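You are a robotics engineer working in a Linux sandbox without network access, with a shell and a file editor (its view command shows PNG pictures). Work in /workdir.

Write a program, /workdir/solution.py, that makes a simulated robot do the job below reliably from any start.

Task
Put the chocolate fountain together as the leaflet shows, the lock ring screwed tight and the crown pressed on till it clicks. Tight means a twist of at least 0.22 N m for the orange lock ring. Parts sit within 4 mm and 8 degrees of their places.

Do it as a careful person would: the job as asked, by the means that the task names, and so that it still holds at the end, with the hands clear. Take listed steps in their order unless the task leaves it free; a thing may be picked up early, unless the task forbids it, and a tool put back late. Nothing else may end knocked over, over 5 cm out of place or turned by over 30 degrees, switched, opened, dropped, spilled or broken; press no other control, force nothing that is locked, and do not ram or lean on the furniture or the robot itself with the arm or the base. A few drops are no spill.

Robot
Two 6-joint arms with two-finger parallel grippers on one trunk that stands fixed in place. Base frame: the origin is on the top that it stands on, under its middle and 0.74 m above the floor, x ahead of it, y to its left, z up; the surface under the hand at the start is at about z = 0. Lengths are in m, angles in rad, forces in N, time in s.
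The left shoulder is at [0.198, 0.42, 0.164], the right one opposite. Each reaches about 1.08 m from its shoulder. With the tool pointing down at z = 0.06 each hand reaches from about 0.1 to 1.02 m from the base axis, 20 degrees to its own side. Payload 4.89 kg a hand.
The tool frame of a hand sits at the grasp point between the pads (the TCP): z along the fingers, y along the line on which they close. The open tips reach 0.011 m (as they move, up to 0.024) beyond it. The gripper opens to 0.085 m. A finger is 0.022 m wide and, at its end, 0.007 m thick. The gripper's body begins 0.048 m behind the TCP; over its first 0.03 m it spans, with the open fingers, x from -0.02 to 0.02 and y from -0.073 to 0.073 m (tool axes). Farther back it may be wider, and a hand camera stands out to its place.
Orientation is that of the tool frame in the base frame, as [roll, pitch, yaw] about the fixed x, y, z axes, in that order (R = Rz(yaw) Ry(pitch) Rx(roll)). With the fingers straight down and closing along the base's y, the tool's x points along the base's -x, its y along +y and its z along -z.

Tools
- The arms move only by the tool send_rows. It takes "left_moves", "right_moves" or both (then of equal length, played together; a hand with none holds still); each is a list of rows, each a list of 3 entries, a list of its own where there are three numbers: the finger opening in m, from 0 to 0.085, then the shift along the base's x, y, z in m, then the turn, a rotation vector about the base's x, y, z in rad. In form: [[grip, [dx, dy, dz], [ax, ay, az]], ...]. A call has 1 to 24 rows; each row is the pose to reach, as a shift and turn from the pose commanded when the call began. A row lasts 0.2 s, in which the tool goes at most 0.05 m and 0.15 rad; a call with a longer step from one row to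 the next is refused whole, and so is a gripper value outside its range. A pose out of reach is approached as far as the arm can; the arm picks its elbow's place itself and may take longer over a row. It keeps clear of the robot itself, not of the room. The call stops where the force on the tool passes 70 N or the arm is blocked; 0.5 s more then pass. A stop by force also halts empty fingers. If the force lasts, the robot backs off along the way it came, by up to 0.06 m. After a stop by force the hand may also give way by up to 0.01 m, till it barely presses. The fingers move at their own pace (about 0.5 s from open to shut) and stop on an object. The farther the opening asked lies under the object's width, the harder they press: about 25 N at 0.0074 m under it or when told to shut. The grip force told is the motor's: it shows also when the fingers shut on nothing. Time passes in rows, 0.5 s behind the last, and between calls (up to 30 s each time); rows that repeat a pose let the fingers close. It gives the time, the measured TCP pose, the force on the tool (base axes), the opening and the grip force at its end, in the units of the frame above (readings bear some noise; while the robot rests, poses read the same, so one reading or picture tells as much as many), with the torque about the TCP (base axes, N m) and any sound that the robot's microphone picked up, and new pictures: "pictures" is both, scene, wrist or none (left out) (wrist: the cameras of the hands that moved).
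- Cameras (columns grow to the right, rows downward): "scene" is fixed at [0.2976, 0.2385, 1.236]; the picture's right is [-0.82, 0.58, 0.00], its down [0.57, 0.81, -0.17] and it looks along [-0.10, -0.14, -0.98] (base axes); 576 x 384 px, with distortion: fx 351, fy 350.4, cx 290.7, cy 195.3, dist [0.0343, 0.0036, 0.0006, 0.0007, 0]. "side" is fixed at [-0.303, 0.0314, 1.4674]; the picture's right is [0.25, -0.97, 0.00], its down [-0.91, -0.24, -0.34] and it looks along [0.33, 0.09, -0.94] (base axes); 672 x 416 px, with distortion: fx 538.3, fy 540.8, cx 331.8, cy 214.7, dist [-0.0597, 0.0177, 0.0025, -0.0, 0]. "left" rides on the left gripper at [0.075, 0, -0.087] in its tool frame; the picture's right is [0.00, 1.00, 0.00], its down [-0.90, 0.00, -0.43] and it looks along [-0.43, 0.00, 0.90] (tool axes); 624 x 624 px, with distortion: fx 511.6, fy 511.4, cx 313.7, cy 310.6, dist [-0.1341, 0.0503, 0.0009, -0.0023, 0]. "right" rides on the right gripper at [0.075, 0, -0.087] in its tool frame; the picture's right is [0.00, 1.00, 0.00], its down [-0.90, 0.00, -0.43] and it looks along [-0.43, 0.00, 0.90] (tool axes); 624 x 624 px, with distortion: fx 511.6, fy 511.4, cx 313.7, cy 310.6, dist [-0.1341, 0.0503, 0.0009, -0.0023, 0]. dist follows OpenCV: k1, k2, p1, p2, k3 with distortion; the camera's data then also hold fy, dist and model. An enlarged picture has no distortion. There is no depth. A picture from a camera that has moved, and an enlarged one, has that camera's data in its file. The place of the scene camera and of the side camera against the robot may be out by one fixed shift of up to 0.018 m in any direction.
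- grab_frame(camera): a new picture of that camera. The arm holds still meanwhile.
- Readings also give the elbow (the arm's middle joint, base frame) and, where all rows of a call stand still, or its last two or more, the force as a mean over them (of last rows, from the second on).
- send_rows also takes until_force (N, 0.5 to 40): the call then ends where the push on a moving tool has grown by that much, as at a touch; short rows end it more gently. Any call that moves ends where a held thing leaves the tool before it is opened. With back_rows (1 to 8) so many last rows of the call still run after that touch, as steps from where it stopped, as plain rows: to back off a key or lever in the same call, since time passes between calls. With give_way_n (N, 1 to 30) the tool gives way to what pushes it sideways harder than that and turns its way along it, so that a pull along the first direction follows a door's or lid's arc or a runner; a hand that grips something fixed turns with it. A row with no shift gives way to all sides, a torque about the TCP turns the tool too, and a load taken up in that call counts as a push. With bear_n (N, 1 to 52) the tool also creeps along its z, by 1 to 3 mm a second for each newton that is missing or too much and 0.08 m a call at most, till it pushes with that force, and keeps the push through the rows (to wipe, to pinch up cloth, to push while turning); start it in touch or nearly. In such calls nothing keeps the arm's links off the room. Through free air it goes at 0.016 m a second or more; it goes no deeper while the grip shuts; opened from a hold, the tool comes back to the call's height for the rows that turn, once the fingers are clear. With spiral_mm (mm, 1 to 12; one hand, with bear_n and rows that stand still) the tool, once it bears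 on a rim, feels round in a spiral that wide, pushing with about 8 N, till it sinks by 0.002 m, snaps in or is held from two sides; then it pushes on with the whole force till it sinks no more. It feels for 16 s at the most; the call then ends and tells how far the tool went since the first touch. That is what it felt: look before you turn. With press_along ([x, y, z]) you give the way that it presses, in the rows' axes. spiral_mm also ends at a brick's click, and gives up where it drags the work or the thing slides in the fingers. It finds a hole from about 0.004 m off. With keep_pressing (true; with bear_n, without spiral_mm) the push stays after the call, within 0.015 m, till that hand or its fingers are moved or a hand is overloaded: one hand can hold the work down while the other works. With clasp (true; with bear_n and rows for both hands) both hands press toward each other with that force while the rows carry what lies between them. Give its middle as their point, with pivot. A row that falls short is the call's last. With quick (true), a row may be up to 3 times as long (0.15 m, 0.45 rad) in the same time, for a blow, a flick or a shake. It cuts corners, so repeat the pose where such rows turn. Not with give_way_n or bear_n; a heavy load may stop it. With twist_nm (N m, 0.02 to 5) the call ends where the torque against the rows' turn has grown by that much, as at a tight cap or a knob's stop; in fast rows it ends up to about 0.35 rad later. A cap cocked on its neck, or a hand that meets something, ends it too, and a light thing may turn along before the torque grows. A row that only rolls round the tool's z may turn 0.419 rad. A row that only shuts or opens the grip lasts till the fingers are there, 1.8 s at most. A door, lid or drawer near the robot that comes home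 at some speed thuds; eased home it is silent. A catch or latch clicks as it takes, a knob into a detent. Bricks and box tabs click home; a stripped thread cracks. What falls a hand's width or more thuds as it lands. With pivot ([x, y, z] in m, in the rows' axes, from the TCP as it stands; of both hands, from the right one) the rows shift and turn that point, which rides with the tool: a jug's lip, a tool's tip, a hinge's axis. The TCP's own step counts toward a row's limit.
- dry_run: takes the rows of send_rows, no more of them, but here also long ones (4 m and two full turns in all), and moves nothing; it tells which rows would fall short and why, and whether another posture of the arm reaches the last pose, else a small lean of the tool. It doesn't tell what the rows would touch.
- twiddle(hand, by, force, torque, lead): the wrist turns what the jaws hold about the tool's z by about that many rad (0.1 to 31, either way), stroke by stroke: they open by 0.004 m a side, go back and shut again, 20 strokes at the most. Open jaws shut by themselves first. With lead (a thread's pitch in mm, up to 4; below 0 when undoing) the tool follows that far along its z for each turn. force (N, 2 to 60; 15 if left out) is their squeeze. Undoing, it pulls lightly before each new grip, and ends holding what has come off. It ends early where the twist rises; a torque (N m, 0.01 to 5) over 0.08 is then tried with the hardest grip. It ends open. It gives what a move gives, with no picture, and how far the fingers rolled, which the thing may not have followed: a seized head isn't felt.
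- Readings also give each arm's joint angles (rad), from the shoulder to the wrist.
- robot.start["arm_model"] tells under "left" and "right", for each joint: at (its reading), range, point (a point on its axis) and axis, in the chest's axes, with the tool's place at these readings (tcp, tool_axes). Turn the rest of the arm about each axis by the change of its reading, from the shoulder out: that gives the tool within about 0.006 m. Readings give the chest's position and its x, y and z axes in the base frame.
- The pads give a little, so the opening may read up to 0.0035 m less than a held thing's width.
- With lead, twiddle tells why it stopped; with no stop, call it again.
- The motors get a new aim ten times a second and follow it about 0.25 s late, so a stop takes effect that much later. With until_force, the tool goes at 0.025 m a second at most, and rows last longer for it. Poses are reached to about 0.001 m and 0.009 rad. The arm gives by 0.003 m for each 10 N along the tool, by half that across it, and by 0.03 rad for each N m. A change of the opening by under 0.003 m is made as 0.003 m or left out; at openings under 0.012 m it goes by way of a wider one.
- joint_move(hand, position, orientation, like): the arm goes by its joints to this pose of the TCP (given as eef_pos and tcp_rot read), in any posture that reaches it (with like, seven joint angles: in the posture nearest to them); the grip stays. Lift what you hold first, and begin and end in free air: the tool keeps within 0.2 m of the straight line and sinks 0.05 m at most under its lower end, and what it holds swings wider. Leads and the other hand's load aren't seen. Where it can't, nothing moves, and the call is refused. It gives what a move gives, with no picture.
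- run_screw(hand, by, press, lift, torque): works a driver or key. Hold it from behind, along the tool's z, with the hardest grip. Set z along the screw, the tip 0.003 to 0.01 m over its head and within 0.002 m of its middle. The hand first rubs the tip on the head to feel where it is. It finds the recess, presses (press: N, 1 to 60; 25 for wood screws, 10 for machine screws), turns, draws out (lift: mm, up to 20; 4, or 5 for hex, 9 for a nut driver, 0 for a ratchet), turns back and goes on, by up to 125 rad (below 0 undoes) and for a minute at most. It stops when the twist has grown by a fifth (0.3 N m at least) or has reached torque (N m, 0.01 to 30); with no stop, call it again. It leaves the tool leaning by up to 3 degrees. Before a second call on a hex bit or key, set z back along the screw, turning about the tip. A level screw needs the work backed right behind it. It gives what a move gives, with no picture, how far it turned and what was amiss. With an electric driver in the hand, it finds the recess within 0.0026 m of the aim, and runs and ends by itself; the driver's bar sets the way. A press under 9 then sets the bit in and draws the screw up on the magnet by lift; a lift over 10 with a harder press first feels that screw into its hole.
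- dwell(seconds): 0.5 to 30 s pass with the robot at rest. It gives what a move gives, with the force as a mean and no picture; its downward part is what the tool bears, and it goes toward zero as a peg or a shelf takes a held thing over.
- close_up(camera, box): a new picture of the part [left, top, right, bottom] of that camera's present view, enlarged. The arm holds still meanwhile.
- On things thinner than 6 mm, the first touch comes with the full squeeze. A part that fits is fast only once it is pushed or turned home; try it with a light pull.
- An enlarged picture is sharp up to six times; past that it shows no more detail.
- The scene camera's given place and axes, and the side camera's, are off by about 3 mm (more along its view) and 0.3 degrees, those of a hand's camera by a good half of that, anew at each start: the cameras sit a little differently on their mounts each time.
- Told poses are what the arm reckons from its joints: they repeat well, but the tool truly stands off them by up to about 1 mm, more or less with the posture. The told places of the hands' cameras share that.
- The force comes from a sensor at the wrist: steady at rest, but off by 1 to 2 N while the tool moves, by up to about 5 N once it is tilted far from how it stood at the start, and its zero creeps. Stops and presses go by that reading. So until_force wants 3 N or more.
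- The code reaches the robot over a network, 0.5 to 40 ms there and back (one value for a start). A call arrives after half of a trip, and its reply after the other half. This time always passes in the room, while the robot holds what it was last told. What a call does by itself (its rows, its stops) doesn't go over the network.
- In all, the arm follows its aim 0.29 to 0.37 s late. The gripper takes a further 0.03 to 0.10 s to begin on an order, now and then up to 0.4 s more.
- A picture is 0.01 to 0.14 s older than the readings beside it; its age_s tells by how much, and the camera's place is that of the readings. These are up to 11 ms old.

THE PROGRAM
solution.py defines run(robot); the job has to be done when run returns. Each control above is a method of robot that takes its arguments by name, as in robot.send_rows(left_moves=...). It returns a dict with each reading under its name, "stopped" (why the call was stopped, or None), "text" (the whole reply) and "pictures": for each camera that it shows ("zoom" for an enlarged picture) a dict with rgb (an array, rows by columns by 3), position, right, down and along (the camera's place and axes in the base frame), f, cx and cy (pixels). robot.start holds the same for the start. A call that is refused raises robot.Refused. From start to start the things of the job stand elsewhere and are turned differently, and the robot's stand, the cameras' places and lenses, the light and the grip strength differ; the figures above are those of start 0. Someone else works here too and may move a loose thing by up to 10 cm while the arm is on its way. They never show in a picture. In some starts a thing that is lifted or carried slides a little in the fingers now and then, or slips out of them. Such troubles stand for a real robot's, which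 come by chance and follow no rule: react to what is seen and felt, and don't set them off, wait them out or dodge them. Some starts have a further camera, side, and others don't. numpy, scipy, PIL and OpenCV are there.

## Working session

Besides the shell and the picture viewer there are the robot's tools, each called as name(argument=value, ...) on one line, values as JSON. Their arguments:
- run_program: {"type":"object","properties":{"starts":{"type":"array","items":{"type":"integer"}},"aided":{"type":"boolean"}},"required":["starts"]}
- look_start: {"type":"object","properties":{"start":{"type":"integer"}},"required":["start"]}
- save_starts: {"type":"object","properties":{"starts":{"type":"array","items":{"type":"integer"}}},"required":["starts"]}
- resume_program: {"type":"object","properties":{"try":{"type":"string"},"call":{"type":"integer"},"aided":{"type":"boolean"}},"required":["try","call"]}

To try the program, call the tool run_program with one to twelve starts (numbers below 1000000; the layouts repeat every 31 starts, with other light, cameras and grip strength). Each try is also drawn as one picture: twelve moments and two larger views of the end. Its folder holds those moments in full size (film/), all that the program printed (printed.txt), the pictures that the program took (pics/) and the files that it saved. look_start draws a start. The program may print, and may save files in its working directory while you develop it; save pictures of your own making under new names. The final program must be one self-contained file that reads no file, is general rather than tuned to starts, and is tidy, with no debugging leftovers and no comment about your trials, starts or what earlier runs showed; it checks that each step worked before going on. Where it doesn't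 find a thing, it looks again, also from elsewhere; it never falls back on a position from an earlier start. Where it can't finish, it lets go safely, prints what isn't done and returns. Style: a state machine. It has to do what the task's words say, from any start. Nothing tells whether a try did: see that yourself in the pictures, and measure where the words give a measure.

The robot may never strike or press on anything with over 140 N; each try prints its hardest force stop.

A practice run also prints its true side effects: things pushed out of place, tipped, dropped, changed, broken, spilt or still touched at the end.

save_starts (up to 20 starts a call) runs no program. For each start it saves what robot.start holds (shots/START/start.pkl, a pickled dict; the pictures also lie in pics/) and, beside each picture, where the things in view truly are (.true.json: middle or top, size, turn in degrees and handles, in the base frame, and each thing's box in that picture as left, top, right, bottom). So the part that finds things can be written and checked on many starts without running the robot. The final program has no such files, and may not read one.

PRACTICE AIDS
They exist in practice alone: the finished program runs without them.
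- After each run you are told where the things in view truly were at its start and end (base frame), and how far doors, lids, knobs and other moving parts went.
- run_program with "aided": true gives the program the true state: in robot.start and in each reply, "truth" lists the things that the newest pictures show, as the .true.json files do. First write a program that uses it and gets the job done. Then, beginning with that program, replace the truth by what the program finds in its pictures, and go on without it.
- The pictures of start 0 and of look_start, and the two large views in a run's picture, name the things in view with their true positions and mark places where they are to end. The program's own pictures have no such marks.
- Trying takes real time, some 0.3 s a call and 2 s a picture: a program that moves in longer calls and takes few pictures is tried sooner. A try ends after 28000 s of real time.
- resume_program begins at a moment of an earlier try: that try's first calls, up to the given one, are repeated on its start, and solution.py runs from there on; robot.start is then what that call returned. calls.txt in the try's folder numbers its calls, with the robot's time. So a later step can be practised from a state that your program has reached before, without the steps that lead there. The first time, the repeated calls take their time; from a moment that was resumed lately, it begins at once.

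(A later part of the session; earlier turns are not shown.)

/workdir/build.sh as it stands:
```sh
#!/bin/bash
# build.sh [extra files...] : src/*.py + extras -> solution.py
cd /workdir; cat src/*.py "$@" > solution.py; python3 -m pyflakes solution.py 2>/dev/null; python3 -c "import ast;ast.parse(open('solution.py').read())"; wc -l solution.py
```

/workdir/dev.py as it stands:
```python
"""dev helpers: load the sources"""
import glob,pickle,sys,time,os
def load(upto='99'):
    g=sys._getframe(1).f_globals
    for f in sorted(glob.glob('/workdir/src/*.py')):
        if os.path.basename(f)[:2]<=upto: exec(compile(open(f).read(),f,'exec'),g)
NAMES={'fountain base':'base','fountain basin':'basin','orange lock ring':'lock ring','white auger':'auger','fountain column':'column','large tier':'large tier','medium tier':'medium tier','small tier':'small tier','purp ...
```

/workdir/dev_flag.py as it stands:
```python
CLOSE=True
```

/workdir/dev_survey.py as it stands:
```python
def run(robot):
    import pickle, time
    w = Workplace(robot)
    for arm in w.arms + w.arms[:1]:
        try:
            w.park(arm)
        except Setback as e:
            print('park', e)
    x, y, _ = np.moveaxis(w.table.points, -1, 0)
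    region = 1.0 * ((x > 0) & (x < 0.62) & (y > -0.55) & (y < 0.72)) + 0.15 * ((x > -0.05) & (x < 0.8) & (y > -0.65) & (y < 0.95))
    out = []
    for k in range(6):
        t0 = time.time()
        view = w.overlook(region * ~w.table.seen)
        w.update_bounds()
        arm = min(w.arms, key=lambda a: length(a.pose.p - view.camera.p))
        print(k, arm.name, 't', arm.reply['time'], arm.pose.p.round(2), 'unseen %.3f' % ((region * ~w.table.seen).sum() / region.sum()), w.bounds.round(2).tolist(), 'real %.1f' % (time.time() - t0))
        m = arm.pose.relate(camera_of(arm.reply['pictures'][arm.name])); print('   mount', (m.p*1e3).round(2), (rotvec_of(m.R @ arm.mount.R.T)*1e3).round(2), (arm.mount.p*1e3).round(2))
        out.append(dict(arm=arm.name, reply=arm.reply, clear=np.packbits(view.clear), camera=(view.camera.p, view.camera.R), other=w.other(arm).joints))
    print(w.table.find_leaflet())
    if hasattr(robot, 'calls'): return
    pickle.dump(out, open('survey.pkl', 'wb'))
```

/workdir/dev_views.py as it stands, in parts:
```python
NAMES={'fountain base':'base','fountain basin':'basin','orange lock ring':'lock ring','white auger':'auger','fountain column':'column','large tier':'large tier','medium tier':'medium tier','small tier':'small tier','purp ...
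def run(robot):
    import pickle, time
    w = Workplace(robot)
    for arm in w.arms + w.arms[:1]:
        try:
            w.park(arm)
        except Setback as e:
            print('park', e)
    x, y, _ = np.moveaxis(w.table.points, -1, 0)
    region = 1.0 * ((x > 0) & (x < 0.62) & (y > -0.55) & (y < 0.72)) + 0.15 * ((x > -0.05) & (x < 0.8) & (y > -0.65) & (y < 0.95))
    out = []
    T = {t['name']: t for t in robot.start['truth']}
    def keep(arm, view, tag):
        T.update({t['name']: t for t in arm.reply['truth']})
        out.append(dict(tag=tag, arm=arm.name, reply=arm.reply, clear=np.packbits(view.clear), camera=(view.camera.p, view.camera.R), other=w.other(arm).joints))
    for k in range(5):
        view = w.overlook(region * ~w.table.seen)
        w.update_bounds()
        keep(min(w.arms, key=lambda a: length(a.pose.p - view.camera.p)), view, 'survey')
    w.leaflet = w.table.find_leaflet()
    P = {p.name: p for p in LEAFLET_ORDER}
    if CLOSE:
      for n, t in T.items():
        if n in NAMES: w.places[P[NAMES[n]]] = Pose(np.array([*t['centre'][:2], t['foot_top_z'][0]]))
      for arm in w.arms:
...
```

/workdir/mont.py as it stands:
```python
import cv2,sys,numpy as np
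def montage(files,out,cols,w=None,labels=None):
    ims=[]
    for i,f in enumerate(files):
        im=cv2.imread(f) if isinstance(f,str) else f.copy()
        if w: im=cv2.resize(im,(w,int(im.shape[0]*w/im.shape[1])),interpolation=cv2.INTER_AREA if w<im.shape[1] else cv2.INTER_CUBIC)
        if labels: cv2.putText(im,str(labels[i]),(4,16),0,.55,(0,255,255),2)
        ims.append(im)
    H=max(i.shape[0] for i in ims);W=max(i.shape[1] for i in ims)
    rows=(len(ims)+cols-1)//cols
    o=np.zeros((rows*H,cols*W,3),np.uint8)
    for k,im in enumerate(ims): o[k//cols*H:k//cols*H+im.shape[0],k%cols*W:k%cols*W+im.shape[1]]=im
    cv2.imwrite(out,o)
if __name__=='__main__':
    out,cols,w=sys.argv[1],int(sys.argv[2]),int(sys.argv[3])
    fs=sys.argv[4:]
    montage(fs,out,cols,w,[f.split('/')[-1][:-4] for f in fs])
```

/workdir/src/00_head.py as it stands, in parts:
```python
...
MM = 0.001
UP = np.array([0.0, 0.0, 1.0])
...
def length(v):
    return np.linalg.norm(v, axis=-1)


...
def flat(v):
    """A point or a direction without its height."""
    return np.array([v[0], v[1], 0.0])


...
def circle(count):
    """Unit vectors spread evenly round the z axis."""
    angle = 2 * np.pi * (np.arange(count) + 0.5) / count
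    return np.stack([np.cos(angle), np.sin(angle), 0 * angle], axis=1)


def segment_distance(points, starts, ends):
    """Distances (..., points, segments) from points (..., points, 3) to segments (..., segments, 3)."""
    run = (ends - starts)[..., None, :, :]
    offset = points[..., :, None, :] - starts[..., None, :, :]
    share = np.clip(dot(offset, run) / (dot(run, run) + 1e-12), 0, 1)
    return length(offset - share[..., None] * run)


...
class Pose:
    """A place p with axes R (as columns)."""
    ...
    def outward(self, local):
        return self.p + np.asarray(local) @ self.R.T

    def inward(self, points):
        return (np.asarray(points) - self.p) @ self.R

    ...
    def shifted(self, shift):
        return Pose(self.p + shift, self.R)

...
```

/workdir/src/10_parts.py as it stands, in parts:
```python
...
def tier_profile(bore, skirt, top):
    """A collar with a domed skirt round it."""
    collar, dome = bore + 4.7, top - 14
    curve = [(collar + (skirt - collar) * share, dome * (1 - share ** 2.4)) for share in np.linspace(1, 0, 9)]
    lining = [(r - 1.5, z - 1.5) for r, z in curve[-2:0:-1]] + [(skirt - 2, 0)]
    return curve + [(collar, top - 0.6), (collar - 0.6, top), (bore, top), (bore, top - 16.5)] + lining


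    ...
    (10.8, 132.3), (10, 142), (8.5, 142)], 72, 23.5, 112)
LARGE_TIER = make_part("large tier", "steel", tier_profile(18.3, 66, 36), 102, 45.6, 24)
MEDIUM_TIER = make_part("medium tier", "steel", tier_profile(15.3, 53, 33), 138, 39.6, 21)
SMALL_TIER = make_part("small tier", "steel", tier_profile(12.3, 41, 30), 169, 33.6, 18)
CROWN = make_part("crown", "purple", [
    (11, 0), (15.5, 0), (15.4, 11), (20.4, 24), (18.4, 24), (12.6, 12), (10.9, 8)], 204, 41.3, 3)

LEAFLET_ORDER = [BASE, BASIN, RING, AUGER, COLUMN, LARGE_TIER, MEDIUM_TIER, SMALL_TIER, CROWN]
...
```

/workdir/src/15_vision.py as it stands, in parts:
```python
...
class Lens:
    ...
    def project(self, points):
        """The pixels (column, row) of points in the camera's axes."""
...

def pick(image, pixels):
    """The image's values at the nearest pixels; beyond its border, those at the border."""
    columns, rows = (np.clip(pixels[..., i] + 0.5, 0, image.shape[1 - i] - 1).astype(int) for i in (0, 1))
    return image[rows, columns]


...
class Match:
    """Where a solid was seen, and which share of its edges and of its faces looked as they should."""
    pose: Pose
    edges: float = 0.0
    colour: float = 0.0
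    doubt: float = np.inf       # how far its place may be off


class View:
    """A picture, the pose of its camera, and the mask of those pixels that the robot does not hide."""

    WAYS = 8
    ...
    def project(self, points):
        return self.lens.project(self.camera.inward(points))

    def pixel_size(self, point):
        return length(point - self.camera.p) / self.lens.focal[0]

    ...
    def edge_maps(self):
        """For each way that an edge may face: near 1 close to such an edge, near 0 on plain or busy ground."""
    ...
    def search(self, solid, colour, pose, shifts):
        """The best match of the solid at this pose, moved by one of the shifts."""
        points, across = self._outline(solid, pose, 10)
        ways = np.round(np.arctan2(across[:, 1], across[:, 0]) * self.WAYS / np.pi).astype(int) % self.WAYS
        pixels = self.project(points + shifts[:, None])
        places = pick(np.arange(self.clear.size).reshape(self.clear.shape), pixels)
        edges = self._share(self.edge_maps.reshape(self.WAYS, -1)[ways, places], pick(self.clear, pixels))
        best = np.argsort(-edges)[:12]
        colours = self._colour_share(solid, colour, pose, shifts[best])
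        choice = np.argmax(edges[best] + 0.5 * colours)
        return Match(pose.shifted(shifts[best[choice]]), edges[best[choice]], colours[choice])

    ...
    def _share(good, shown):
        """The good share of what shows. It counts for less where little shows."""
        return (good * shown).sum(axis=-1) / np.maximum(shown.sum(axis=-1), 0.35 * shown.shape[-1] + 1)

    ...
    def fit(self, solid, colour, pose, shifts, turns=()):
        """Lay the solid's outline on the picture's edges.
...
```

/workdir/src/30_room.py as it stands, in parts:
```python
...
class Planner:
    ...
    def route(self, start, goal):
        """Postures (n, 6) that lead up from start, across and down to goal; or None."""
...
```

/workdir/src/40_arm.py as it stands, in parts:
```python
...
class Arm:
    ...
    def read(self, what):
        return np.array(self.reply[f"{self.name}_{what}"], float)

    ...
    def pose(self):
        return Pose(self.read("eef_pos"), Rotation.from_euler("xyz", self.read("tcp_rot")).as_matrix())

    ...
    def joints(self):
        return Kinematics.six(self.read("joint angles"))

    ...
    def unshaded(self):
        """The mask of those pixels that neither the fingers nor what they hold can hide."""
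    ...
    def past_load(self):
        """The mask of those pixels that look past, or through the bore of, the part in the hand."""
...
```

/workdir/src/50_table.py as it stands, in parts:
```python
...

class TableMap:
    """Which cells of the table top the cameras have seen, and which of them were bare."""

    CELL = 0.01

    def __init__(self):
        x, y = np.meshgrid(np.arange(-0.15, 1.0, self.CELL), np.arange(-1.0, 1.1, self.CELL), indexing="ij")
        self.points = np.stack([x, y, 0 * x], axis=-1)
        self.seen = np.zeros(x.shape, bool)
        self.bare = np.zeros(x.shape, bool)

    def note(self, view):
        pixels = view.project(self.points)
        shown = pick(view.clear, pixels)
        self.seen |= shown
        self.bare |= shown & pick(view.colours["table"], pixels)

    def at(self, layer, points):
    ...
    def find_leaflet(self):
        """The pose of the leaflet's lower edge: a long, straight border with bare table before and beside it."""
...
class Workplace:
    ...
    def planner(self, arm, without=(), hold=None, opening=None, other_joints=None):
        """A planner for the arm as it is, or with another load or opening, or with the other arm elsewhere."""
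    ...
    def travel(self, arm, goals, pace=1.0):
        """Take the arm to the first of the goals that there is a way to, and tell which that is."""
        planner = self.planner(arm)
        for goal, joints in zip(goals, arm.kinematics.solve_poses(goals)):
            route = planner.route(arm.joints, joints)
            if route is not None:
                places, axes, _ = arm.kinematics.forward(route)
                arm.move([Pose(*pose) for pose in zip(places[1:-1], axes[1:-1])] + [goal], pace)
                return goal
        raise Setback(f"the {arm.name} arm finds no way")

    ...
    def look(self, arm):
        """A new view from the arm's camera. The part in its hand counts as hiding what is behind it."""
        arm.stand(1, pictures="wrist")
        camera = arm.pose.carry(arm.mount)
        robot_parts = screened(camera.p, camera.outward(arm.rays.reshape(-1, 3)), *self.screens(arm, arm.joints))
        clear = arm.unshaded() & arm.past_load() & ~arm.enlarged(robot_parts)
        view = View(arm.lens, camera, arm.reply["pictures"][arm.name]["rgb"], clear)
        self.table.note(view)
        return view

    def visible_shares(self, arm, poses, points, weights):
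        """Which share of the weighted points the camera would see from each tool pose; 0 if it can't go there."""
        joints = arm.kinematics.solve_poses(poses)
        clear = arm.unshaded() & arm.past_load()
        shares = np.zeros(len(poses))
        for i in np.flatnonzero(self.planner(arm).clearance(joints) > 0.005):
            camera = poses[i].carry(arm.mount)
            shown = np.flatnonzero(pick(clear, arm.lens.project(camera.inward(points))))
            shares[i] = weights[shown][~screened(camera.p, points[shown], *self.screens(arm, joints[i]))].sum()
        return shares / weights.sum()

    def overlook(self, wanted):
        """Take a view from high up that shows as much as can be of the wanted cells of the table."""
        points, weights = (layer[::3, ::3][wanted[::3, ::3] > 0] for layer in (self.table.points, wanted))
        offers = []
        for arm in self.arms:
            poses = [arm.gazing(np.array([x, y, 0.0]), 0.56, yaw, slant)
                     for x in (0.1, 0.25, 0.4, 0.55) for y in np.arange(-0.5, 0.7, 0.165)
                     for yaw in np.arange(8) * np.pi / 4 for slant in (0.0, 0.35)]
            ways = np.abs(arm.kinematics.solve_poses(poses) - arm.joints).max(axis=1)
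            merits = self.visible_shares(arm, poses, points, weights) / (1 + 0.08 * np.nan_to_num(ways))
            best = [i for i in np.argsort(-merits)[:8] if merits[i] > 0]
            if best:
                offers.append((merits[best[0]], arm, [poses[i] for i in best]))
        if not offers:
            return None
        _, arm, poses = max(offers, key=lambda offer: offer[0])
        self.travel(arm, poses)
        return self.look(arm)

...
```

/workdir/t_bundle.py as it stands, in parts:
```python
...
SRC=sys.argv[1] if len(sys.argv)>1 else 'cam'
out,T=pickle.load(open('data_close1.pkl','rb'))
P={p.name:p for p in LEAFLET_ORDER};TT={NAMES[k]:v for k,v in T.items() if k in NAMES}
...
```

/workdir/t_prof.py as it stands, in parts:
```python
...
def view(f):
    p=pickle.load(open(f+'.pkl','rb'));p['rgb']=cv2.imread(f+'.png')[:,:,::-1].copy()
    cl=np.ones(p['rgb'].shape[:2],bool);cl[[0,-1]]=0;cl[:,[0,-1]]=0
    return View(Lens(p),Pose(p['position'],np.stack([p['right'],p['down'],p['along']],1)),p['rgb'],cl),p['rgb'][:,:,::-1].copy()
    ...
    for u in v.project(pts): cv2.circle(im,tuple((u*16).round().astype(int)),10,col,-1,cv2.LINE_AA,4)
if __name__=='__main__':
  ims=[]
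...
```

View /workdir/m.png

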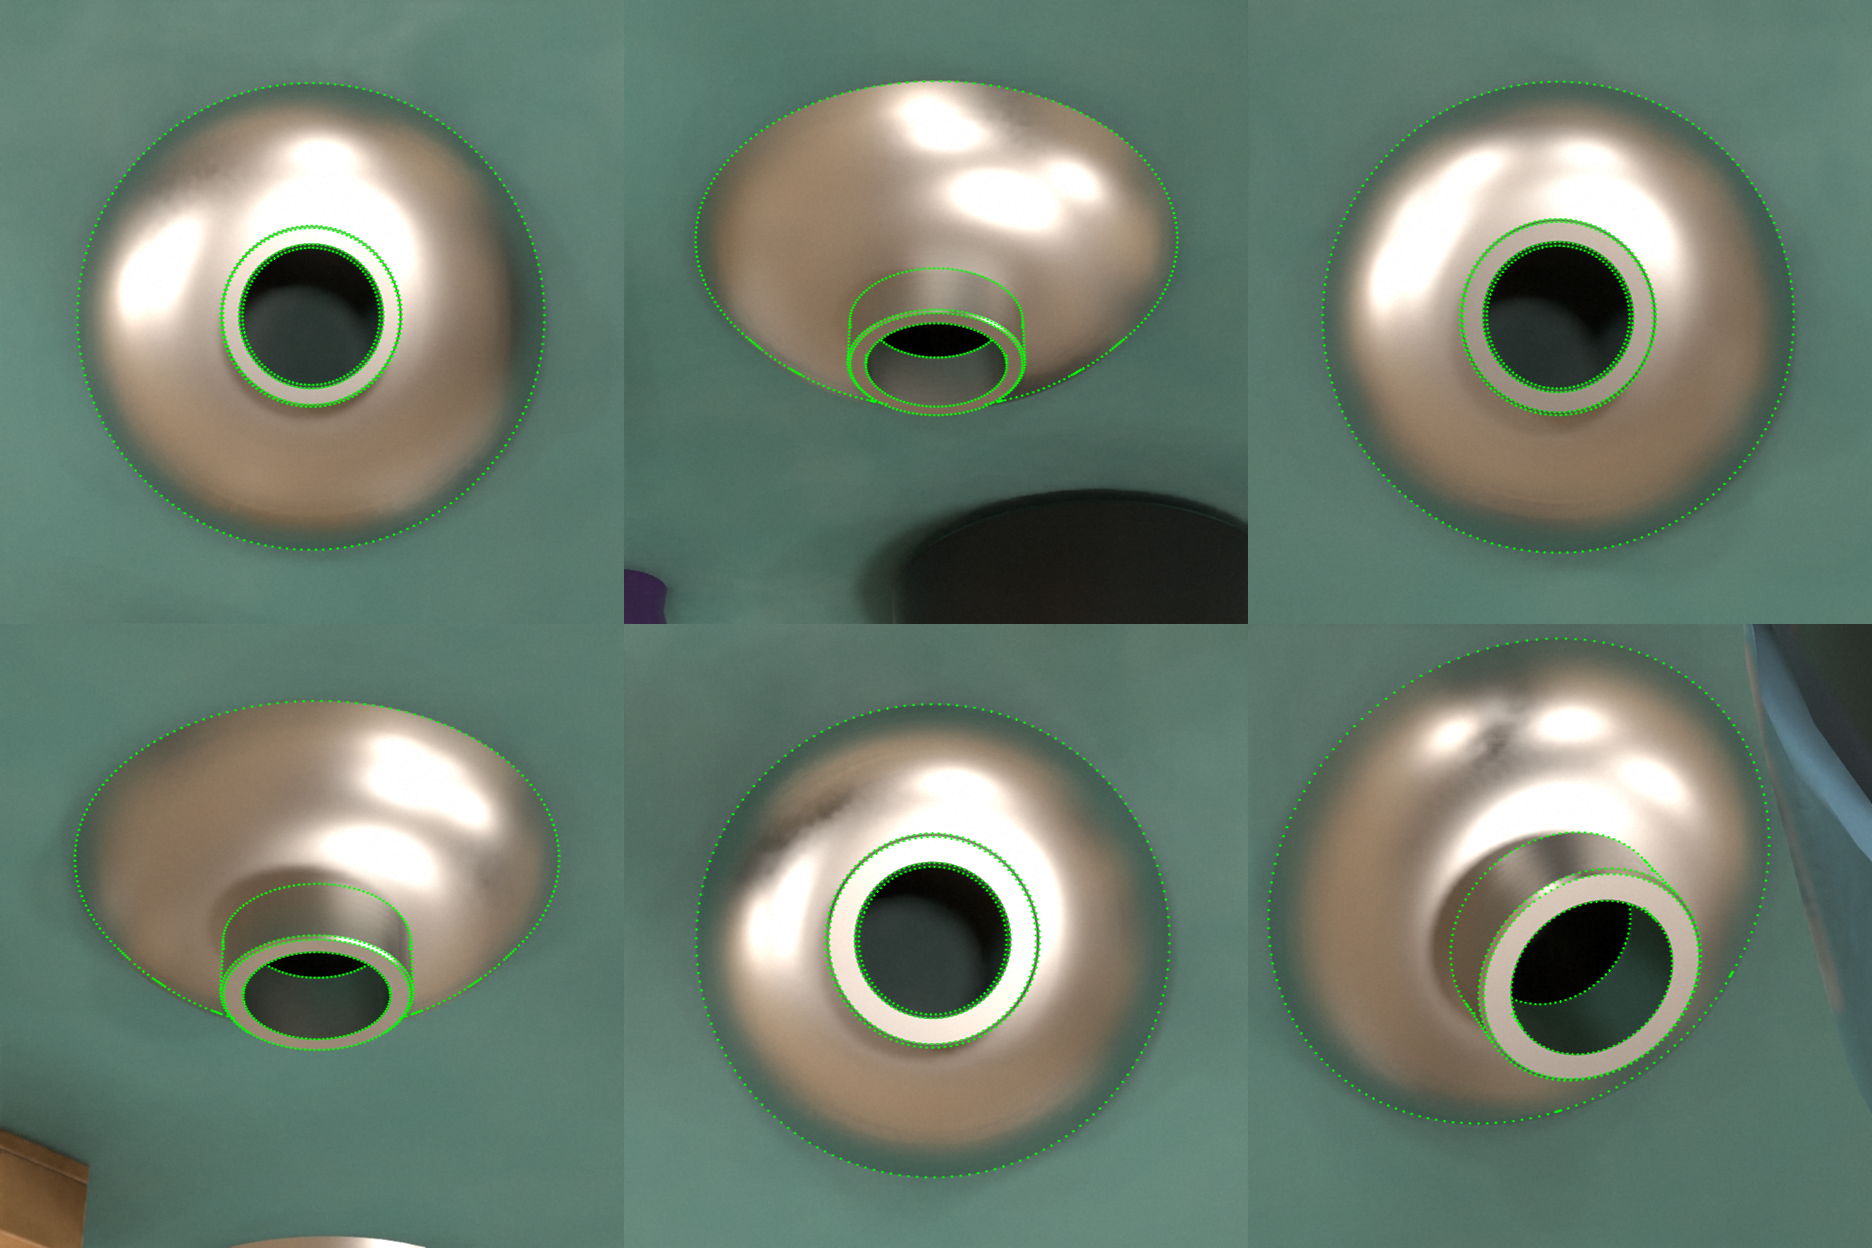

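```bash
cd /workdir && python3 - <<'E'
s=open('src/10_parts.py').read()
s=s.replace("share ** 2.4","share ** 2.7").replace("18.3, 66, 36","18.3, 65.8, 36").replace("15.3, 53, 33","15.3, 52.9, 33").replace("12.3, 41, 30","12.3, 40.8, 30").replace("(15.5, 0), (15.4, 11)","(15.9, 0), (15.6, 11)")
open('src/10_parts.py','w').write(s)
s=open('src/50_table.py').read()
s=s.replace('''        shown = pick(view.clear, pixels)
        self.seen |= shown
        self.bare |= shown & pick(view.colours["table"], pixels)
''','''        self.seen |= pick(view.clear, pixels)
        self.bare |= pick(view.clear & view.colours["table"], pixels)
        well_inside = cv2.erode(view.clear.astype(np.uint8), np.ones((31, 31))) > 0
        self.searched |= pick(well_inside, pixels) & (length(self.points - view.camera.p) < SIGHT)
''')
s=s.replace('''        self.bare = np.zeros(x.shape, bool)
''','''        self.searched = np.zeros(x.shape, bool)
        self.bare = np.zeros(x.shape, bool)
''')
s=s.replace('''class TableMap:
    """Which cells of the table top the cameras have seen, and which of them were bare."""''','''SIGHT = 0.76                # up to this distance a hand's camera tells the parts apart


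class TableMap:
    """Which cells of the table top the cameras have seen, which from near enough, and which of them were bare."""''')
s=s.replace("shown = np.flatnonzero(pick(clear, arm.lens.project(camera.inward(points))))","shown = np.flatnonzero(pick(clear, arm.lens.project(camera.inward(points))) & (length(points - camera.p) < SIGHT))")
s=s.replace("            route = planner.route(arm.joints, joints)\n","            route = None if np.isnan(joints[0]) else planner.route(arm.joints, joints)\n")
s=s.replace("    def visible_shares(self, arm, poses, points, weights):","    def visible_shares(self, arm, poses, points, weights, margin=1):")
s=s.replace("        clear = arm.unshaded() & arm.past_load()\n        shares","        clear = cv2.erode((arm.unshaded() & arm.past_load()).astype(np.uint8), np.ones((margin, margin))) > 0\n        shares")
s=s.replace("self.visible_shares(arm, poses, points, weights) /","self.visible_shares(arm, poses, points, weights, 33) /")
open('src/50_table.py','w').write(s)
s=open('dev_views.py').read()
s=s.replace("w.table.seen","w.table.searched").replace("range(5)","range(6)").replace("def run(robot):","def run0(robot):")
open('dev_views.py','w').write(s)
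E
cat > dev_log.py <<'E'


class Logged:
    """dev: logs every call"""
    def __init__(s, robot):
        s._r = robot; s.start = robot.start; s.Refused = robot.Refused; s._f = open('log.txt', 'w'); s.n = 0; s.last = robot.start
    def __getattr__(s, name):
        f = getattr(s._r, name)
        def call(**kw):
            o = f(**kw); s.n += 1
            h = kw.get('hand') or ('left' if 'left_moves' in kw else 'right')
            rows = kw.get(h + '_moves')
            odd = {k: v for k, v in o.items() if k not in ('text', 'pictures', 'truth', 'time', 'stopped') and not k.startswith(('left_', 'right_', 'chest', 'stopped')) and 'joints allow' not in k}
            opts = {k: v for k, v in kw.items() if not k.endswith('_moves')}
            line = f"{s.n} t={o.get('time')} {name} {h[0]} {len(rows) if rows else ''} {rows[-1] if rows else ''} {opts or ''}"
            if h + '_eef_pos' in o:
                s.last = o
                line += f" -> {o[h+'_eef_pos']} {o[h+'_tcp_rot']} F{o[h+'_ft_force']} M{o[h+'_moment']} w{o[h+'_grip_width']} g{o[h+'_grip_force']}"
            print(line, str(o.get('stopped') or '')[:90], odd or '', file=s._f, flush=True)
            if any('reach' in k or 'short' in k for k in odd): print('   !!', s.n, odd, o.get(h + '_joint angles'))
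            return o
        return call


def run(robot):
    run0(Logged(robot))
E
echo "CLOSE=False" > dev_flag.py; ./build.sh dev_views.py dev_flag.py dev_log.py
```

```text
1048 solution.py
```

run_program(starts=[62,65,66,72,74,79,80,83,86,88,89,91], aided=true)

```text
start 62: the program ran to its end; ended at 46 s after 16 calls; force stops 0; side effects: none; picture: runs/016_start62/film.png
truly, at the start (base frame, m): fountain base middle [0.235, 0.164, 0.046], turned -180.0 degrees; fountain basin middle [0.268, 0.378, 0.016], turned 175.0 degrees; white auger middle [0.413, 0.008, 0.082], turned -92.0 degrees; fountain column middle [0.028, -0.128, 0.071], turned -30.0 degrees; large tier middle [0.229, -0.026, 0.018], turned -128.0 degrees; medium tier middle [0.409, -0.196, 0.017], turned 70.0 degrees; small tier middle [0.137, -0.248, 0.015], turned 88.0 degrees; orange lock ring middle [0.087, 0.572, 0.007], turned 134.0 degrees; purple crown middle [0.339, 0.544, 0.012], turned -138.0 degrees; drying block middle [0.415, 0.044, 0.015], turned -92.0 degrees; leaflet middle [0.636, 0.15, 0.133], turned -86.0 degrees
truly, at the end (base frame, m): fountain base middle [0.235, 0.164, 0.046], turned -180.0 degrees; fountain basin middle [0.268, 0.378, 0.016], turned 175.0 degrees; white auger middle [0.413, 0.008, 0.082], turned -92.0 degrees; fountain column middle [0.028, -0.128, 0.071], turned -30.0 degrees; large tier middle [0.229, -0.026, 0.018], turned -128.0 degrees; medium tier middle [0.409, -0.196, 0.017], turned 70.0 degrees; small tier middle [0.137, -0.248, 0.015], turned 88.0 degrees; orange lock ring middle [0.087, 0.572, 0.007], turned 134.0 degrees; purple crown middle [0.339, 0.544, 0.012], turned -138.0 degrees

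start 65: the program ran to its end; ended at 33 s after 14 calls; force stops 0; side effects: none; picture: runs/016_start65/film.png
truly, at the start (base frame, m): fountain base middle [0.314, -0.042, 0.046], turned -52.0 degrees; fountain basin middle [0.111, 0.209, 0.016], turned 57.0 degrees; white auger middle [0.439, -0.349, 0.082], turned -95.0 degrees; fountain column middle [0.11, -0.187, 0.071], turned 61.0 degrees; large tier middle [0.303, -0.285, 0.018], turned -170.0 degrees; medium tier middle [0.409, -0.497, 0.017], turned 110.0 degrees; small tier middle [0.224, -0.477, 0.015], turned -60.0 degrees; orange lock ring middle [0.415, 0.243, 0.007], turned -85.0 degrees; purple crown middle [0.465, -0.069, 0.012], turned 6.0 degrees; leaflet middle [0.665, -0.021, 0.133], turned -82.0 degrees; drying block middle [0.443, -0.314, 0.015], turned -95.0 degrees; milk pan middle [0.68, -0.61, 0.049], turned -90.0 degrees
truly, at the end (base frame, m): fountain base middle [0.314, -0.042, 0.046], turned -52.0 degrees; fountain basin middle [0.111, 0.209, 0.016], turned 57.0 degrees; white auger middle [0.439, -0.349, 0.082], turned -95.0 degrees; fountain column middle [0.11, -0.187, 0.071], turned 61.0 degrees; large tier middle [0.303, -0.285, 0.018], turned -170.0 degrees; medium tier middle [0.409, -0.497, 0.017], turned 110.0 degrees; small tier middle [0.224, -0.477, 0.015], turned -60.0 degrees; orange lock ring middle [0.415, 0.243, 0.007], turned -85.0 degrees; purple crown middle [0.465, -0.069, 0.012], turned 6.0 degrees

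start 66: the program ran to its end; ended at 34 s after 14 calls; force stops 0; side effects: none; picture: runs/016_start66/film.png
truly, at the start (base frame, m): fountain base middle [0.284, 0.05, 0.046], turned -56.0 degrees; fountain basin middle [0.288, 0.27, 0.016], turned -174.0 degrees; white auger middle [0.414, -0.244, 0.082], turned -83.0 degrees; fountain column middle [0.463, -0.337, 0.071], turned 141.0 degrees; large tier middle [0.273, -0.225, 0.018], turned 101.0 degrees; medium tier middle [0.362, -0.46, 0.017], turned 128.0 degrees; small tier middle [0.06, -0.205, 0.015], turned 125.0 degrees; orange lock ring middle [0.074, 0.2, 0.007], turned 36.0 degrees; purple crown middle [0.489, 0.231, 0.012], turned 29.0 degrees; drying block middle [0.41, -0.209, 0.015], turned -83.0 degrees; leaflet middle [0.587, -0.066, 0.133], turned -83.0 degrees; milk pan middle [0.63, -0.56, 0.049], turned -90.0 degrees
truly, at the end (base frame, m): fountain base middle [0.284, 0.05, 0.046], turned -56.0 degrees; fountain basin middle [0.288, 0.27, 0.016], turned -174.0 degrees; white auger middle [0.414, -0.244, 0.082], turned -83.0 degrees; fountain column middle [0.463, -0.337, 0.071], turned 141.0 degrees; large tier middle [0.273, -0.225, 0.018], turned 101.0 degrees; medium tier middle [0.362, -0.46, 0.017], turned 128.0 degrees; small tier middle [0.06, -0.205, 0.015], turned 125.0 degrees; orange lock ring middle [0.074, 0.2, 0.007], turned 36.0 degrees; purple crown middle [0.489, 0.231, 0.012], turned 29.0 degrees

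start 72: the program ran to its end; ended at 37 s after 14 calls; force stops 0; side effects: none; picture: runs/016_start72/film.png
truly, at the start (base frame, m): fountain base middle [0.233, 0.23, 0.046], turned 84.0 degrees; fountain basin middle [0.402, 0.582, 0.016], turned -167.0 degrees; white auger middle [0.413, -0.028, 0.082], turned -114.0 degrees; fountain column middle [0.307, 0.387, 0.071], turned -100.0 degrees; large tier middle [0.282, 0.02, 0.018], turned 3.0 degrees; medium tier middle [0.411, -0.186, 0.017], turned -129.0 degrees; small tier middle [0.22, -0.211, 0.015], turned -159.0 degrees; orange lock ring middle [0.231, 0.609, 0.007], turned 116.0 degrees; purple crown middle [0.426, 0.266, 0.012], turned -32.0 degrees; leaflet middle [0.629, 0.127, 0.133], turned -87.0 degrees; drying block middle [0.427, 0.005, 0.015], turned -114.0 degrees; milk pan middle [0.68, -0.31, 0.049], turned -90.0 degrees
truly, at the end (base frame, m): fountain base middle [0.233, 0.23, 0.046], turned 84.0 degrees; fountain basin middle [0.402, 0.582, 0.016], turned -167.0 degrees; white auger middle [0.413, -0.028, 0.082], turned -114.0 degrees; fountain column middle [0.307, 0.387, 0.071], turned -100.0 degrees; large tier middle [0.282, 0.02, 0.018], turned 3.0 degrees; medium tier middle [0.411, -0.186, 0.017], turned -129.0 degrees; small tier middle [0.22, -0.211, 0.015], turned -159.0 degrees; orange lock ring middle [0.231, 0.609, 0.007], turned 116.0 degrees; purple crown middle [0.426, 0.266, 0.012], turned -32.0 degrees

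start 74: the program ran to its end; ended at 35 s after 14 calls; force stops 0; side effects: none; picture: runs/016_start74/film.png
truly, at the start (base frame, m): fountain base middle [0.301, 0.043, 0.046], turned 102.0 degrees; fountain basin middle [0.414, 0.374, 0.016], turned -11.0 degrees; white auger middle [0.526, -0.106, 0.082], turned -67.0 degrees; fountain column middle [0.42, 0.209, 0.071], turned -150.0 degrees; large tier middle [0.312, -0.179, 0.018], turned -81.0 degrees; medium tier middle [0.514, -0.304, 0.017], turned -132.0 degrees; small tier middle [0.265, -0.327, 0.015], turned -122.0 degrees; orange lock ring middle [0.202, 0.504, 0.007], turned 111.0 degrees; purple crown middle [0.23, 0.327, 0.012], turned -168.0 degrees; leaflet middle [0.681, 0.094, 0.133], turned -91.0 degrees; milk pan middle [0.68, -0.51, 0.049], turned -90.0 degrees; drying block middle [0.512, -0.073, 0.015], turned -67.0 degrees
truly, at the end (base frame, m): fountain base middle [0.301, 0.043, 0.046], turned 102.0 degrees; fountain basin middle [0.414, 0.374, 0.016], turned -11.0 degrees; white auger middle [0.526, -0.106, 0.082], turned -67.0 degrees; fountain column middle [0.42, 0.209, 0.071], turned -150.0 degrees; large tier middle [0.312, -0.179, 0.018], turned -81.0 degrees; medium tier middle [0.514, -0.304, 0.017], turned -132.0 degrees; small tier middle [0.265, -0.327, 0.015], turned -122.0 degrees; orange lock ring middle [0.202, 0.504, 0.007], turned 111.0 degrees; purple crown middle [0.23, 0.327, 0.012], turned -168.0 degrees

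start 79: the program ran to its end; ended at 36 s after 14 calls; force stops 0; side effects: none; picture: runs/016_start79/film.png
truly, at the start (base frame, m): fountain base middle [0.378, 0.142, 0.046], turned 104.0 degrees; fountain basin middle [0.294, 0.385, 0.016], turned -13.0 degrees; white auger middle [0.442, -0.09, 0.082], turned -80.0 degrees; fountain column middle [0.514, -0.251, 0.071], turned -89.0 degrees; large tier middle [0.301, -0.072, 0.018], turned -89.0 degrees; medium tier middle [0.385, -0.278, 0.017], turned 6.0 degrees; small tier middle [0.164, -0.127, 0.015], turned -9.0 degrees; orange lock ring middle [0.129, 0.564, 0.007], turned 40.0 degrees; purple crown middle [0.357, 0.548, 0.012], turned 144.0 degrees; leaflet middle [0.66, 0.183, 0.133], turned -75.0 degrees; drying block middle [0.436, -0.055, 0.015], turned -80.0 degrees; milk pan middle [0.68, -0.41, 0.049], turned -90.0 degrees
truly, at the end (base frame, m): fountain base middle [0.378, 0.142, 0.046], turned 104.0 degrees; fountain basin middle [0.294, 0.385, 0.016], turned -13.0 degrees; white auger middle [0.442, -0.09, 0.082], turned -80.0 degrees; fountain column middle [0.514, -0.251, 0.071], turned -89.0 degrees; large tier middle [0.301, -0.072, 0.018], turned -89.0 degrees; medium tier middle [0.385, -0.278, 0.017], turned 6.0 degrees; small tier middle [0.164, -0.127, 0.015], turned -9.0 degrees; orange lock ring middle [0.129, 0.564, 0.007], turned 40.0 degrees; purple crown middle [0.357, 0.548, 0.012], turned 144.0 degrees

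start 80: the program ran to its end; ended at 40 s after 15 calls; force stops 0; side effects: none; picture: runs/016_start80/film.png
truly, at the start (base frame, m): fountain base middle [0.332, 0.053, 0.046], turned -79.0 degrees; fountain basin middle [0.478, 0.297, 0.016], turned 135.0 degrees; white auger middle [0.483, -0.272, 0.082], turned -79.0 degrees; fountain column middle [0.543, -0.385, 0.019], turned -153.0 degrees; large tier middle [0.327, -0.142, 0.018], turned -101.0 degrees; medium tier middle [0.503, -0.473, 0.017], turned 123.0 degrees; small tier middle [0.118, -0.236, 0.015], turned 81.0 degrees; orange lock ring middle [0.155, 0.089, 0.007], turned 62.0 degrees; purple crown middle [0.148, 0.263, 0.012], turned 150.0 degrees; leaflet middle [0.671, -0.137, 0.133], turned -85.0 degrees; drying block middle [0.476, -0.236, 0.015], turned -79.0 degrees; milk pan middle [0.68, -0.61, 0.049], turned -90.0 degrees
truly, at the end (base frame, m): fountain base middle [0.332, 0.053, 0.046], turned -79.0 degrees; fountain basin middle [0.478, 0.297, 0.016], turned 135.0 degrees; white auger middle [0.483, -0.272, 0.082], turned -79.0 degrees; fountain column middle [0.543, -0.385, 0.019], turned -153.0 degrees; large tier middle [0.327, -0.142, 0.018], turned -101.0 degrees; medium tier middle [0.503, -0.473, 0.017], turned 123.0 degrees; small tier middle [0.118, -0.236, 0.015], turned 81.0 degrees; orange lock ring middle [0.155, 0.089, 0.007], turned 62.0 degrees; purple crown middle [0.148, 0.263, 0.012], turned 150.0 degrees

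start 83: the program ran to its end; ended at 38 s after 14 calls; force stops 0; side effects: none; picture: runs/016_start83/film.png
truly, at the start (base frame, m): fountain base middle [0.452, 0.116, 0.046], turned -98.0 degrees; fountain basin middle [0.23, 0.246, 0.016], turned 117.0 degrees; white auger middle [0.458, -0.139, 0.082], turned -101.0 degrees; fountain column middle [0.471, -0.072, 0.077], turned -101.0 degrees; large tier middle [0.265, 0.009, 0.018], turned -88.0 degrees; medium tier middle [0.366, -0.3, 0.017], turned -48.0 degrees; small tier middle [0.215, -0.22, 0.015], turned 85.0 degrees; orange lock ring middle [0.369, 0.482, 0.007], turned -155.0 degrees; purple crown middle [0.498, 0.261, 0.012], turned -22.0 degrees; leaflet middle [0.709, 0.127, 0.133], turned -92.0 degrees; drying block middle [0.465, -0.104, 0.015], turned -101.0 degrees; milk pan middle [0.68, -0.41, 0.049], turned -90.0 degrees
truly, at the end (base frame, m): fountain base middle [0.452, 0.116, 0.046], turned -98.0 degrees; fountain basin middle [0.23, 0.246, 0.016], turned 117.0 degrees; white auger middle [0.458, -0.139, 0.082], turned -101.0 degrees; fountain column middle [0.471, -0.072, 0.077], turned -101.0 degrees; large tier middle [0.265, 0.009, 0.018], turned -88.0 degrees; medium tier middle [0.366, -0.3, 0.017], turned -48.0 degrees; small tier middle [0.215, -0.22, 0.015], turned 85.0 degrees; orange lock ring middle [0.369, 0.482, 0.007], turned -155.0 degrees; purple crown middle [0.498, 0.261, 0.012], turned -22.0 degrees

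start 86: the program ran to its end; ended at 35 s after 14 calls; force stops 0; side effects: none; picture: runs/016_start86/film.png
truly, at the start (base frame, m): fountain base middle [0.343, 0.022, 0.046], turned -92.0 degrees; fountain basin middle [0.376, 0.241, 0.016], turned 149.0 degrees; white auger middle [0.502, -0.209, 0.082], turned -73.0 degrees; fountain column middle [0.468, 0.07, 0.071], turned 84.0 degrees; large tier middle [0.339, -0.16, 0.018], turned -108.0 degrees; medium tier middle [0.334, -0.374, 0.017], turned -17.0 degrees; small tier middle [0.047, -0.253, 0.015], turned 50.0 degrees; orange lock ring middle [0.318, 0.406, 0.007], turned 95.0 degrees; purple crown middle [0.245, 0.405, 0.012], turned 59.0 degrees; drying block middle [0.492, -0.174, 0.015], turned -73.0 degrees; leaflet middle [0.652, -0.028, 0.133], turned -90.0 degrees; milk pan middle [0.68, -0.51, 0.049], turned -90.0 degrees
truly, at the end (base frame, m): fountain base middle [0.343, 0.022, 0.046], turned -92.0 degrees; fountain basin middle [0.376, 0.241, 0.016], turned 149.0 degrees; white auger middle [0.502, -0.209, 0.082], turned -73.0 degrees; fountain column middle [0.468, 0.07, 0.071], turned 84.0 degrees; large tier middle [0.339, -0.16, 0.018], turned -108.0 degrees; medium tier middle [0.334, -0.374, 0.017], turned -17.0 degrees; small tier middle [0.047, -0.253, 0.015], turned 50.0 degrees; orange lock ring middle [0.318, 0.406, 0.007], turned 95.0 degrees; purple crown middle [0.245, 0.405, 0.012], turned 59.0 degrees

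start 88: the program ran to its end; ended at 47 s after 16 calls; force stops 0; side effects: none; picture: runs/016_start88/film.png
truly, at the start (base frame, m): fountain base middle [0.232, 0.149, 0.046], turned -97.0 degrees; fountain basin middle [0.313, 0.461, 0.016], turned 92.0 degrees; white auger middle [0.351, -0.087, 0.082], turned -94.0 degrees; fountain column middle [0.391, 0.257, 0.071], turned -60.0 degrees; large tier middle [0.173, -0.024, 0.018], turned 179.0 degrees; medium tier middle [0.389, -0.234, 0.017], turned -32.0 degrees; small tier middle [0.219, -0.228, 0.015], turned 175.0 degrees; orange lock ring middle [0.11, 0.294, 0.007], turned -132.0 degrees; purple crown middle [0.481, 0.019, 0.012], turned 166.0 degrees; leaflet middle [0.652, 0.153, 0.133], turned -86.0 degrees; milk pan middle [0.63, -0.36, 0.049], turned -90.0 degrees; drying block middle [0.353, -0.051, 0.015], turned -94.0 degrees
truly, at the end (base frame, m): fountain base middle [0.232, 0.149, 0.046], turned -97.0 degrees; fountain basin middle [0.313, 0.461, 0.016], turned 92.0 degrees; white auger middle [0.351, -0.087, 0.082], turned -94.0 degrees; fountain column middle [0.391, 0.257, 0.071], turned -60.0 degrees; large tier middle [0.173, -0.024, 0.018], turned 179.0 degrees; medium tier middle [0.389, -0.234, 0.017], turned -32.0 degrees; small tier middle [0.219, -0.228, 0.015], turned 175.0 degrees; orange lock ring middle [0.11, 0.294, 0.007], turned -132.0 degrees; purple crown middle [0.481, 0.019, 0.012], turned 166.0 degrees

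start 89: the program ran to its end; ended at 37 s after 14 calls; force stops 0; side effects: none; picture: runs/016_start89/film.png
truly, at the start (base frame, m): fountain base middle [0.26, 0.131, 0.046], turned -102.0 degrees; fountain basin middle [0.226, 0.336, 0.016], turned 88.0 degrees; white auger middle [0.472, -0.009, 0.082], turned -84.0 degrees; fountain column middle [0.361, 0.324, 0.071], turned -41.0 degrees; large tier middle [0.26, -0.081, 0.018], turned 177.0 degrees; medium tier middle [0.367, -0.255, 0.017], turned 173.0 degrees; small tier middle [0.125, -0.245, 0.015], turned 110.0 degrees; orange lock ring middle [0.13, 0.537, 0.007], turned 26.0 degrees; purple crown middle [0.421, 0.486, 0.012], turned -5.0 degrees; leaflet middle [0.629, 0.008, 0.133], turned -89.0 degrees; drying block middle [0.469, 0.027, 0.015], turned -84.0 degrees
truly, at the end (base frame, m): fountain base middle [0.26, 0.131, 0.046], turned -102.0 degrees; fountain basin middle [0.226, 0.336, 0.016], turned 88.0 degrees; white auger middle [0.472, -0.009, 0.082], turned -84.0 degrees; fountain column middle [0.361, 0.324, 0.071], turned -41.0 degrees; large tier middle [0.26, -0.081, 0.018], turned 177.0 degrees; medium tier middle [0.367, -0.255, 0.017], turned 173.0 degrees; small tier middle [0.125, -0.245, 0.015], turned 110.0 degrees; orange lock ring middle [0.13, 0.537, 0.007], turned 26.0 degrees; purple crown middle [0.421, 0.486, 0.012], turned -5.0 degrees

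start 91: the program ran to its end; ended at 32 s after 14 calls; force stops 0; side effects: none; picture: runs/016_start91/film.png
truly, at the start (base frame, m): fountain base middle [0.074, 0.172, 0.046], turned 99.0 degrees; fountain basin middle [0.33, 0.457, 0.016], turned 70.0 degrees; white auger middle [0.41, -0.114, 0.082], turned -76.0 degrees; fountain column middle [0.344, 0.062, 0.071], turned 128.0 degrees; large tier middle [0.176, -0.054, 0.018], turned 50.0 degrees; medium tier middle [0.362, -0.259, 0.017], turned 176.0 degrees; small tier middle [0.185, -0.296, 0.015], turned -132.0 degrees; orange lock ring middle [0.149, 0.511, 0.007], turned -171.0 degrees; purple crown middle [0.453, 0.25, 0.012], turned 168.0 degrees; milk pan middle [0.63, -0.41, 0.049], turned -90.0 degrees; leaflet middle [0.647, 0.204, 0.133], turned -94.0 degrees; drying block middle [0.401, -0.079, 0.015], turned -76.0 degrees
truly, at the end (base frame, m): fountain base middle [0.074, 0.172, 0.046], turned 99.0 degrees; fountain basin middle [0.33, 0.457, 0.016], turned 70.0 degrees; white auger middle [0.41, -0.114, 0.082], turned -76.0 degrees; fountain column middle [0.344, 0.062, 0.071], turned 128.0 degrees; large tier middle [0.176, -0.054, 0.018], turned 50.0 degrees; medium tier middle [0.362, -0.259, 0.017], turned 176.0 degrees; small tier middle [0.185, -0.296, 0.015], turned -132.0 degrees; orange lock ring middle [0.149, 0.511, 0.007], turned -171.0 degrees; purple crown middle [0.453, 0.25, 0.012], turned 168.0 degrees
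```

```bash
cd /workdir && mkdir -p data && for d in runs/016_*; do cp $d/survey.pkl data/survey_${d##*start}.pkl; done; mv data_close1.pkl data/close1.pkl; sed -i 's#data_close1.pkl#data/close1.pkl#' t_bundle.py
cat >> src/15_vision.py <<'E'

    def scan(self, part, rest, cells):
        """Matches, the best first, of a part that rests on one of the table's cells as it does at the origin."""
        mark = rest.outward(0.8 * part.solid.height * UP)
        reach = int(0.7 * min(part.solid.radius, 0.03) / self.pixel_size(cells.mean(axis=0) + mark)) + 5
        coloured = cv2.blur((self.colours[part.colour] & self.clear).astype(np.float32), (2 * reach + 1,) * 2) > 0.1
        cells = cells[pick(coloured & self.clear, self.project(cells + mark))]
        tiles = np.round(cells / 0.06)
        matches = []
        for tile in np.unique(tiles, axis=0):
            inside = cells[np.all(tiles == tile, axis=1)]
            middle = inside.mean(axis=0)
            shifts = (inside[:, None] - middle + square(0.005, 0.0025)).reshape(-1, 3)
            matches.append(self.search(part.solid, part.colour, rest.shifted(middle), shifts))
        return sorted(matches, key=lambda match: -match.merit)
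E
python3 - <<'E'
s=open('/workdir/src/00_head.py').read()
s=s.replace('''def segment_distance(''','''def square(reach, pitch):
    """A level grid of points round the origin."""
    steps = np.arange(pitch / 2 - reach, reach, pitch)
    return np.array([(x, y, 0.0) for x in steps for y in steps])


def segment_distance(''')
open('/workdir/src/00_head.py','w').write(s)
s=open('/workdir/src/15_vision.py').read()
s=s.replace('''    doubt: float = np.inf       # how far its place may be off
''','''    doubt: float = np.inf       # how far its place may be off

    @property
    def merit(self):
        return self.edges + 0.5 * self.colour
''')
s=s.replace("places = pick(np.arange(self.clear.size).reshape(self.clear.shape), pixels)\n        edges = self._share(self.edge_maps.reshape(self.WAYS, -1)[ways, places], pick(self.clear, pixels))",
"rows, columns = nearest(pixels, self.clear.shape)\n        edges = self._share(self.edge_maps[ways, rows, columns], self.clear[rows, columns])")
s=s.replace('''def pick(image, pixels):
    """The image's values at the nearest pixels; beyond its border, those at the border."""
    columns, rows = (np.clip(pixels[..., i] + 0.5, 0, image.shape[1 - i] - 1).astype(int) for i in (0, 1))
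    return image[rows, columns]
''','''def nearest(pixels, shape):
    """The rows and columns of the nearest pixels; beyond the picture's border, those at the border."""
    return tuple(np.clip(pixels[..., 1 - i] + 0.5, 0, shape[i] - 1).astype(int) for i in (0, 1))


def pick(image, pixels):
    return image[nearest(pixels, image.shape)]
''')
open('/workdir/src/15_vision.py','w').write(s)
E
cat > t_det.py <<'E'
from dev import *;load('50')
from multiprocessing import Pool
cv2.setNumThreads(1)
P={p.name:p for p in LEAFLET_ORDER}
def mkview(o):
    pic=o['reply']['pictures'][o['arm']]
    return View(Lens(pic),Pose(*o['camera']),pic['rgb'],np.unpackbits(o['clear']).reshape(624,624)>0)
def one(f):
    out,T=pickle.load(open(f,'rb'));TT={NAMES[k]:v for k,v in T.items() if k in NAMES};tm=TableMap();R=[]
    for k,o in enumerate(out):
        v=mkview(o);tm.note(v);cells=tm.points[(length(tm.points-v.camera.p)<SIGHT)&(tm.points[...,0]>-.03)&(tm.points[...,0]<.66)&(abs(tm.points[...,1]-.05)<.7)]
        for n,p in P.items():
            t0=time.time();c=np.array(TT[n]['centre']);ms=v.scan(p,Pose(np.array([0,0,.006*(n=='auger')])),cells)[:4]
            for m in ms:
                f_=v.fit(p.solid,p.colour,m.pose,np.diag([3,3,2])*MM)
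                R.append(dict(f=f,k=k,n=n,err=length(f_.pose.p[:2]-c[:2]),e=m.edges,c=m.colour,fe=f_.edges,fc=f_.colour,p=f_.pose.p,d=f_.doubt,t=time.time()-t0))
    L=tm.find_leaflet();l=T['leaflet'];print(f,'leaflet',L and (L.outward([.0965,0,0])[:2]-l['centre'][:2]).round(3),L and round(np.degrees(np.arctan2(L.R[1,0],L.R[0,0]))-l['yaw']-90),flush=True)
    return R
if __name__=='__main__':
    t0=time.time();R=sum(Pool(2).map(one,sorted(glob.glob('data/survey_*.pkl'))),[]);pickle.dump(R,open('det.pkl','wb'));print(time.time()-t0)
    import matplotlib;matplotlib.use('Agg');import matplotlib.pyplot as plt
    fig,ax=plt.subplots(3,6,figsize=(19,9.5))
    for i,n in enumerate(P):
        for j,(a,b) in enumerate((('e','c'),('fe','e'))):
            A=ax.flat[2*i+j];rs=[r for r in R if r['n']==n]
            A.scatter([r[a] for r in rs],[r[b] for r in rs],c=['g' if r['err']<.006 else 'y' if r['err']<.02 else 'r' for r in rs],s=9);A.set_title(f"{n} {a},{b} t={np.mean([r['t'] for r in rs]):.1f}");A.set_xlim(0,1);A.set_ylim(0,1.02);A.grid()
    plt.tight_layout();plt.savefig('m.png',dpi=90)
E
python3 -c "import matplotlib" ; OMP_NUM_THREADS=1 python3 t_det.py
```

```text
data/survey_66.pkl leaflet [ 0.009 -0.004] -1
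data/survey_62.pkl leaflet [ 0.01 -0.01] 2
data/survey_65.pkl leaflet [ 0.01  -0.004] 1
data/survey_72.pkl leaflet [0.007 0.008] 0
data/survey_74.pkl leaflet [0.006 0.006] 1
data/survey_80.pkl leaflet [0.005 0.002] -2
data/survey_79.pkl leaflet [0.003 0.002] 0
data/survey_83.pkl leaflet [-0.002 -0.047] 2
data/survey_86.pkl leaflet [ 0.004 -0.007] 3
data/survey_89.pkl leaflet [ 0.007 -0.003] 2
data/survey_88.pkl leaflet [0.004 0.002] -1
data/survey_91.pkl leaflet [0.009 0.001] 1
94.11693358421326Traceback (most recent call last):
  File "<string>", line 1, in <module>
    import matplotlib
ModuleNotFoundError: No module named 'matplotlib'
Traceback (most recent call last):
  File "/workdir/t_det.py", line 21, in <module>
    import matplotlib;matplotlib.use('Agg');import matplotlib.pyplot as plt
    ^^^^^^^^^^^^^^^^^
ModuleNotFoundError: No module named 'matplotlib'
```

```bash
cd /workdir && python3 - <<'E'
s=open('t_det.py').read();s=s[:s.index("    import matplotlib")]+"    os.system('python3 t_detplot.py')\n";open('t_det.py','w').write(s)
E
cat > t_detplot.py <<'E'
import pickle,numpy as np,cv2
from mont import montage
R=pickle.load(open('det.pkl','rb'));ims=[]
for n in dict.fromkeys(r['n'] for r in R):
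    rs=[r for r in R if r['n']==n]
    for a,b in (('e','c'),('e','fe')):
        im=np.full((310,310,3),255,np.uint8)
        for g in range(0,301,30):cv2.line(im,(g,10),(g,310),(225,)*3);cv2.line(im,(0,g+10),(300,g+10),(225,)*3)
        for r in rs:cv2.circle(im,(int(r[a]*300),int(310-r[b]*300)),2,(0,150,0) if r['err']<.006 else (255,0,0) if r['err']<.02 else (0,0,255),-1)
        cv2.putText(im,f"{n} {a},{b} t={np.mean([r['t'] for r in rs]):.1f}",(4,300),0,.5,(0,0,0));ims.append(im)
montage(ims,'m.png',6)
E
python3 t_detplot.py
```

```text
(no output)
```

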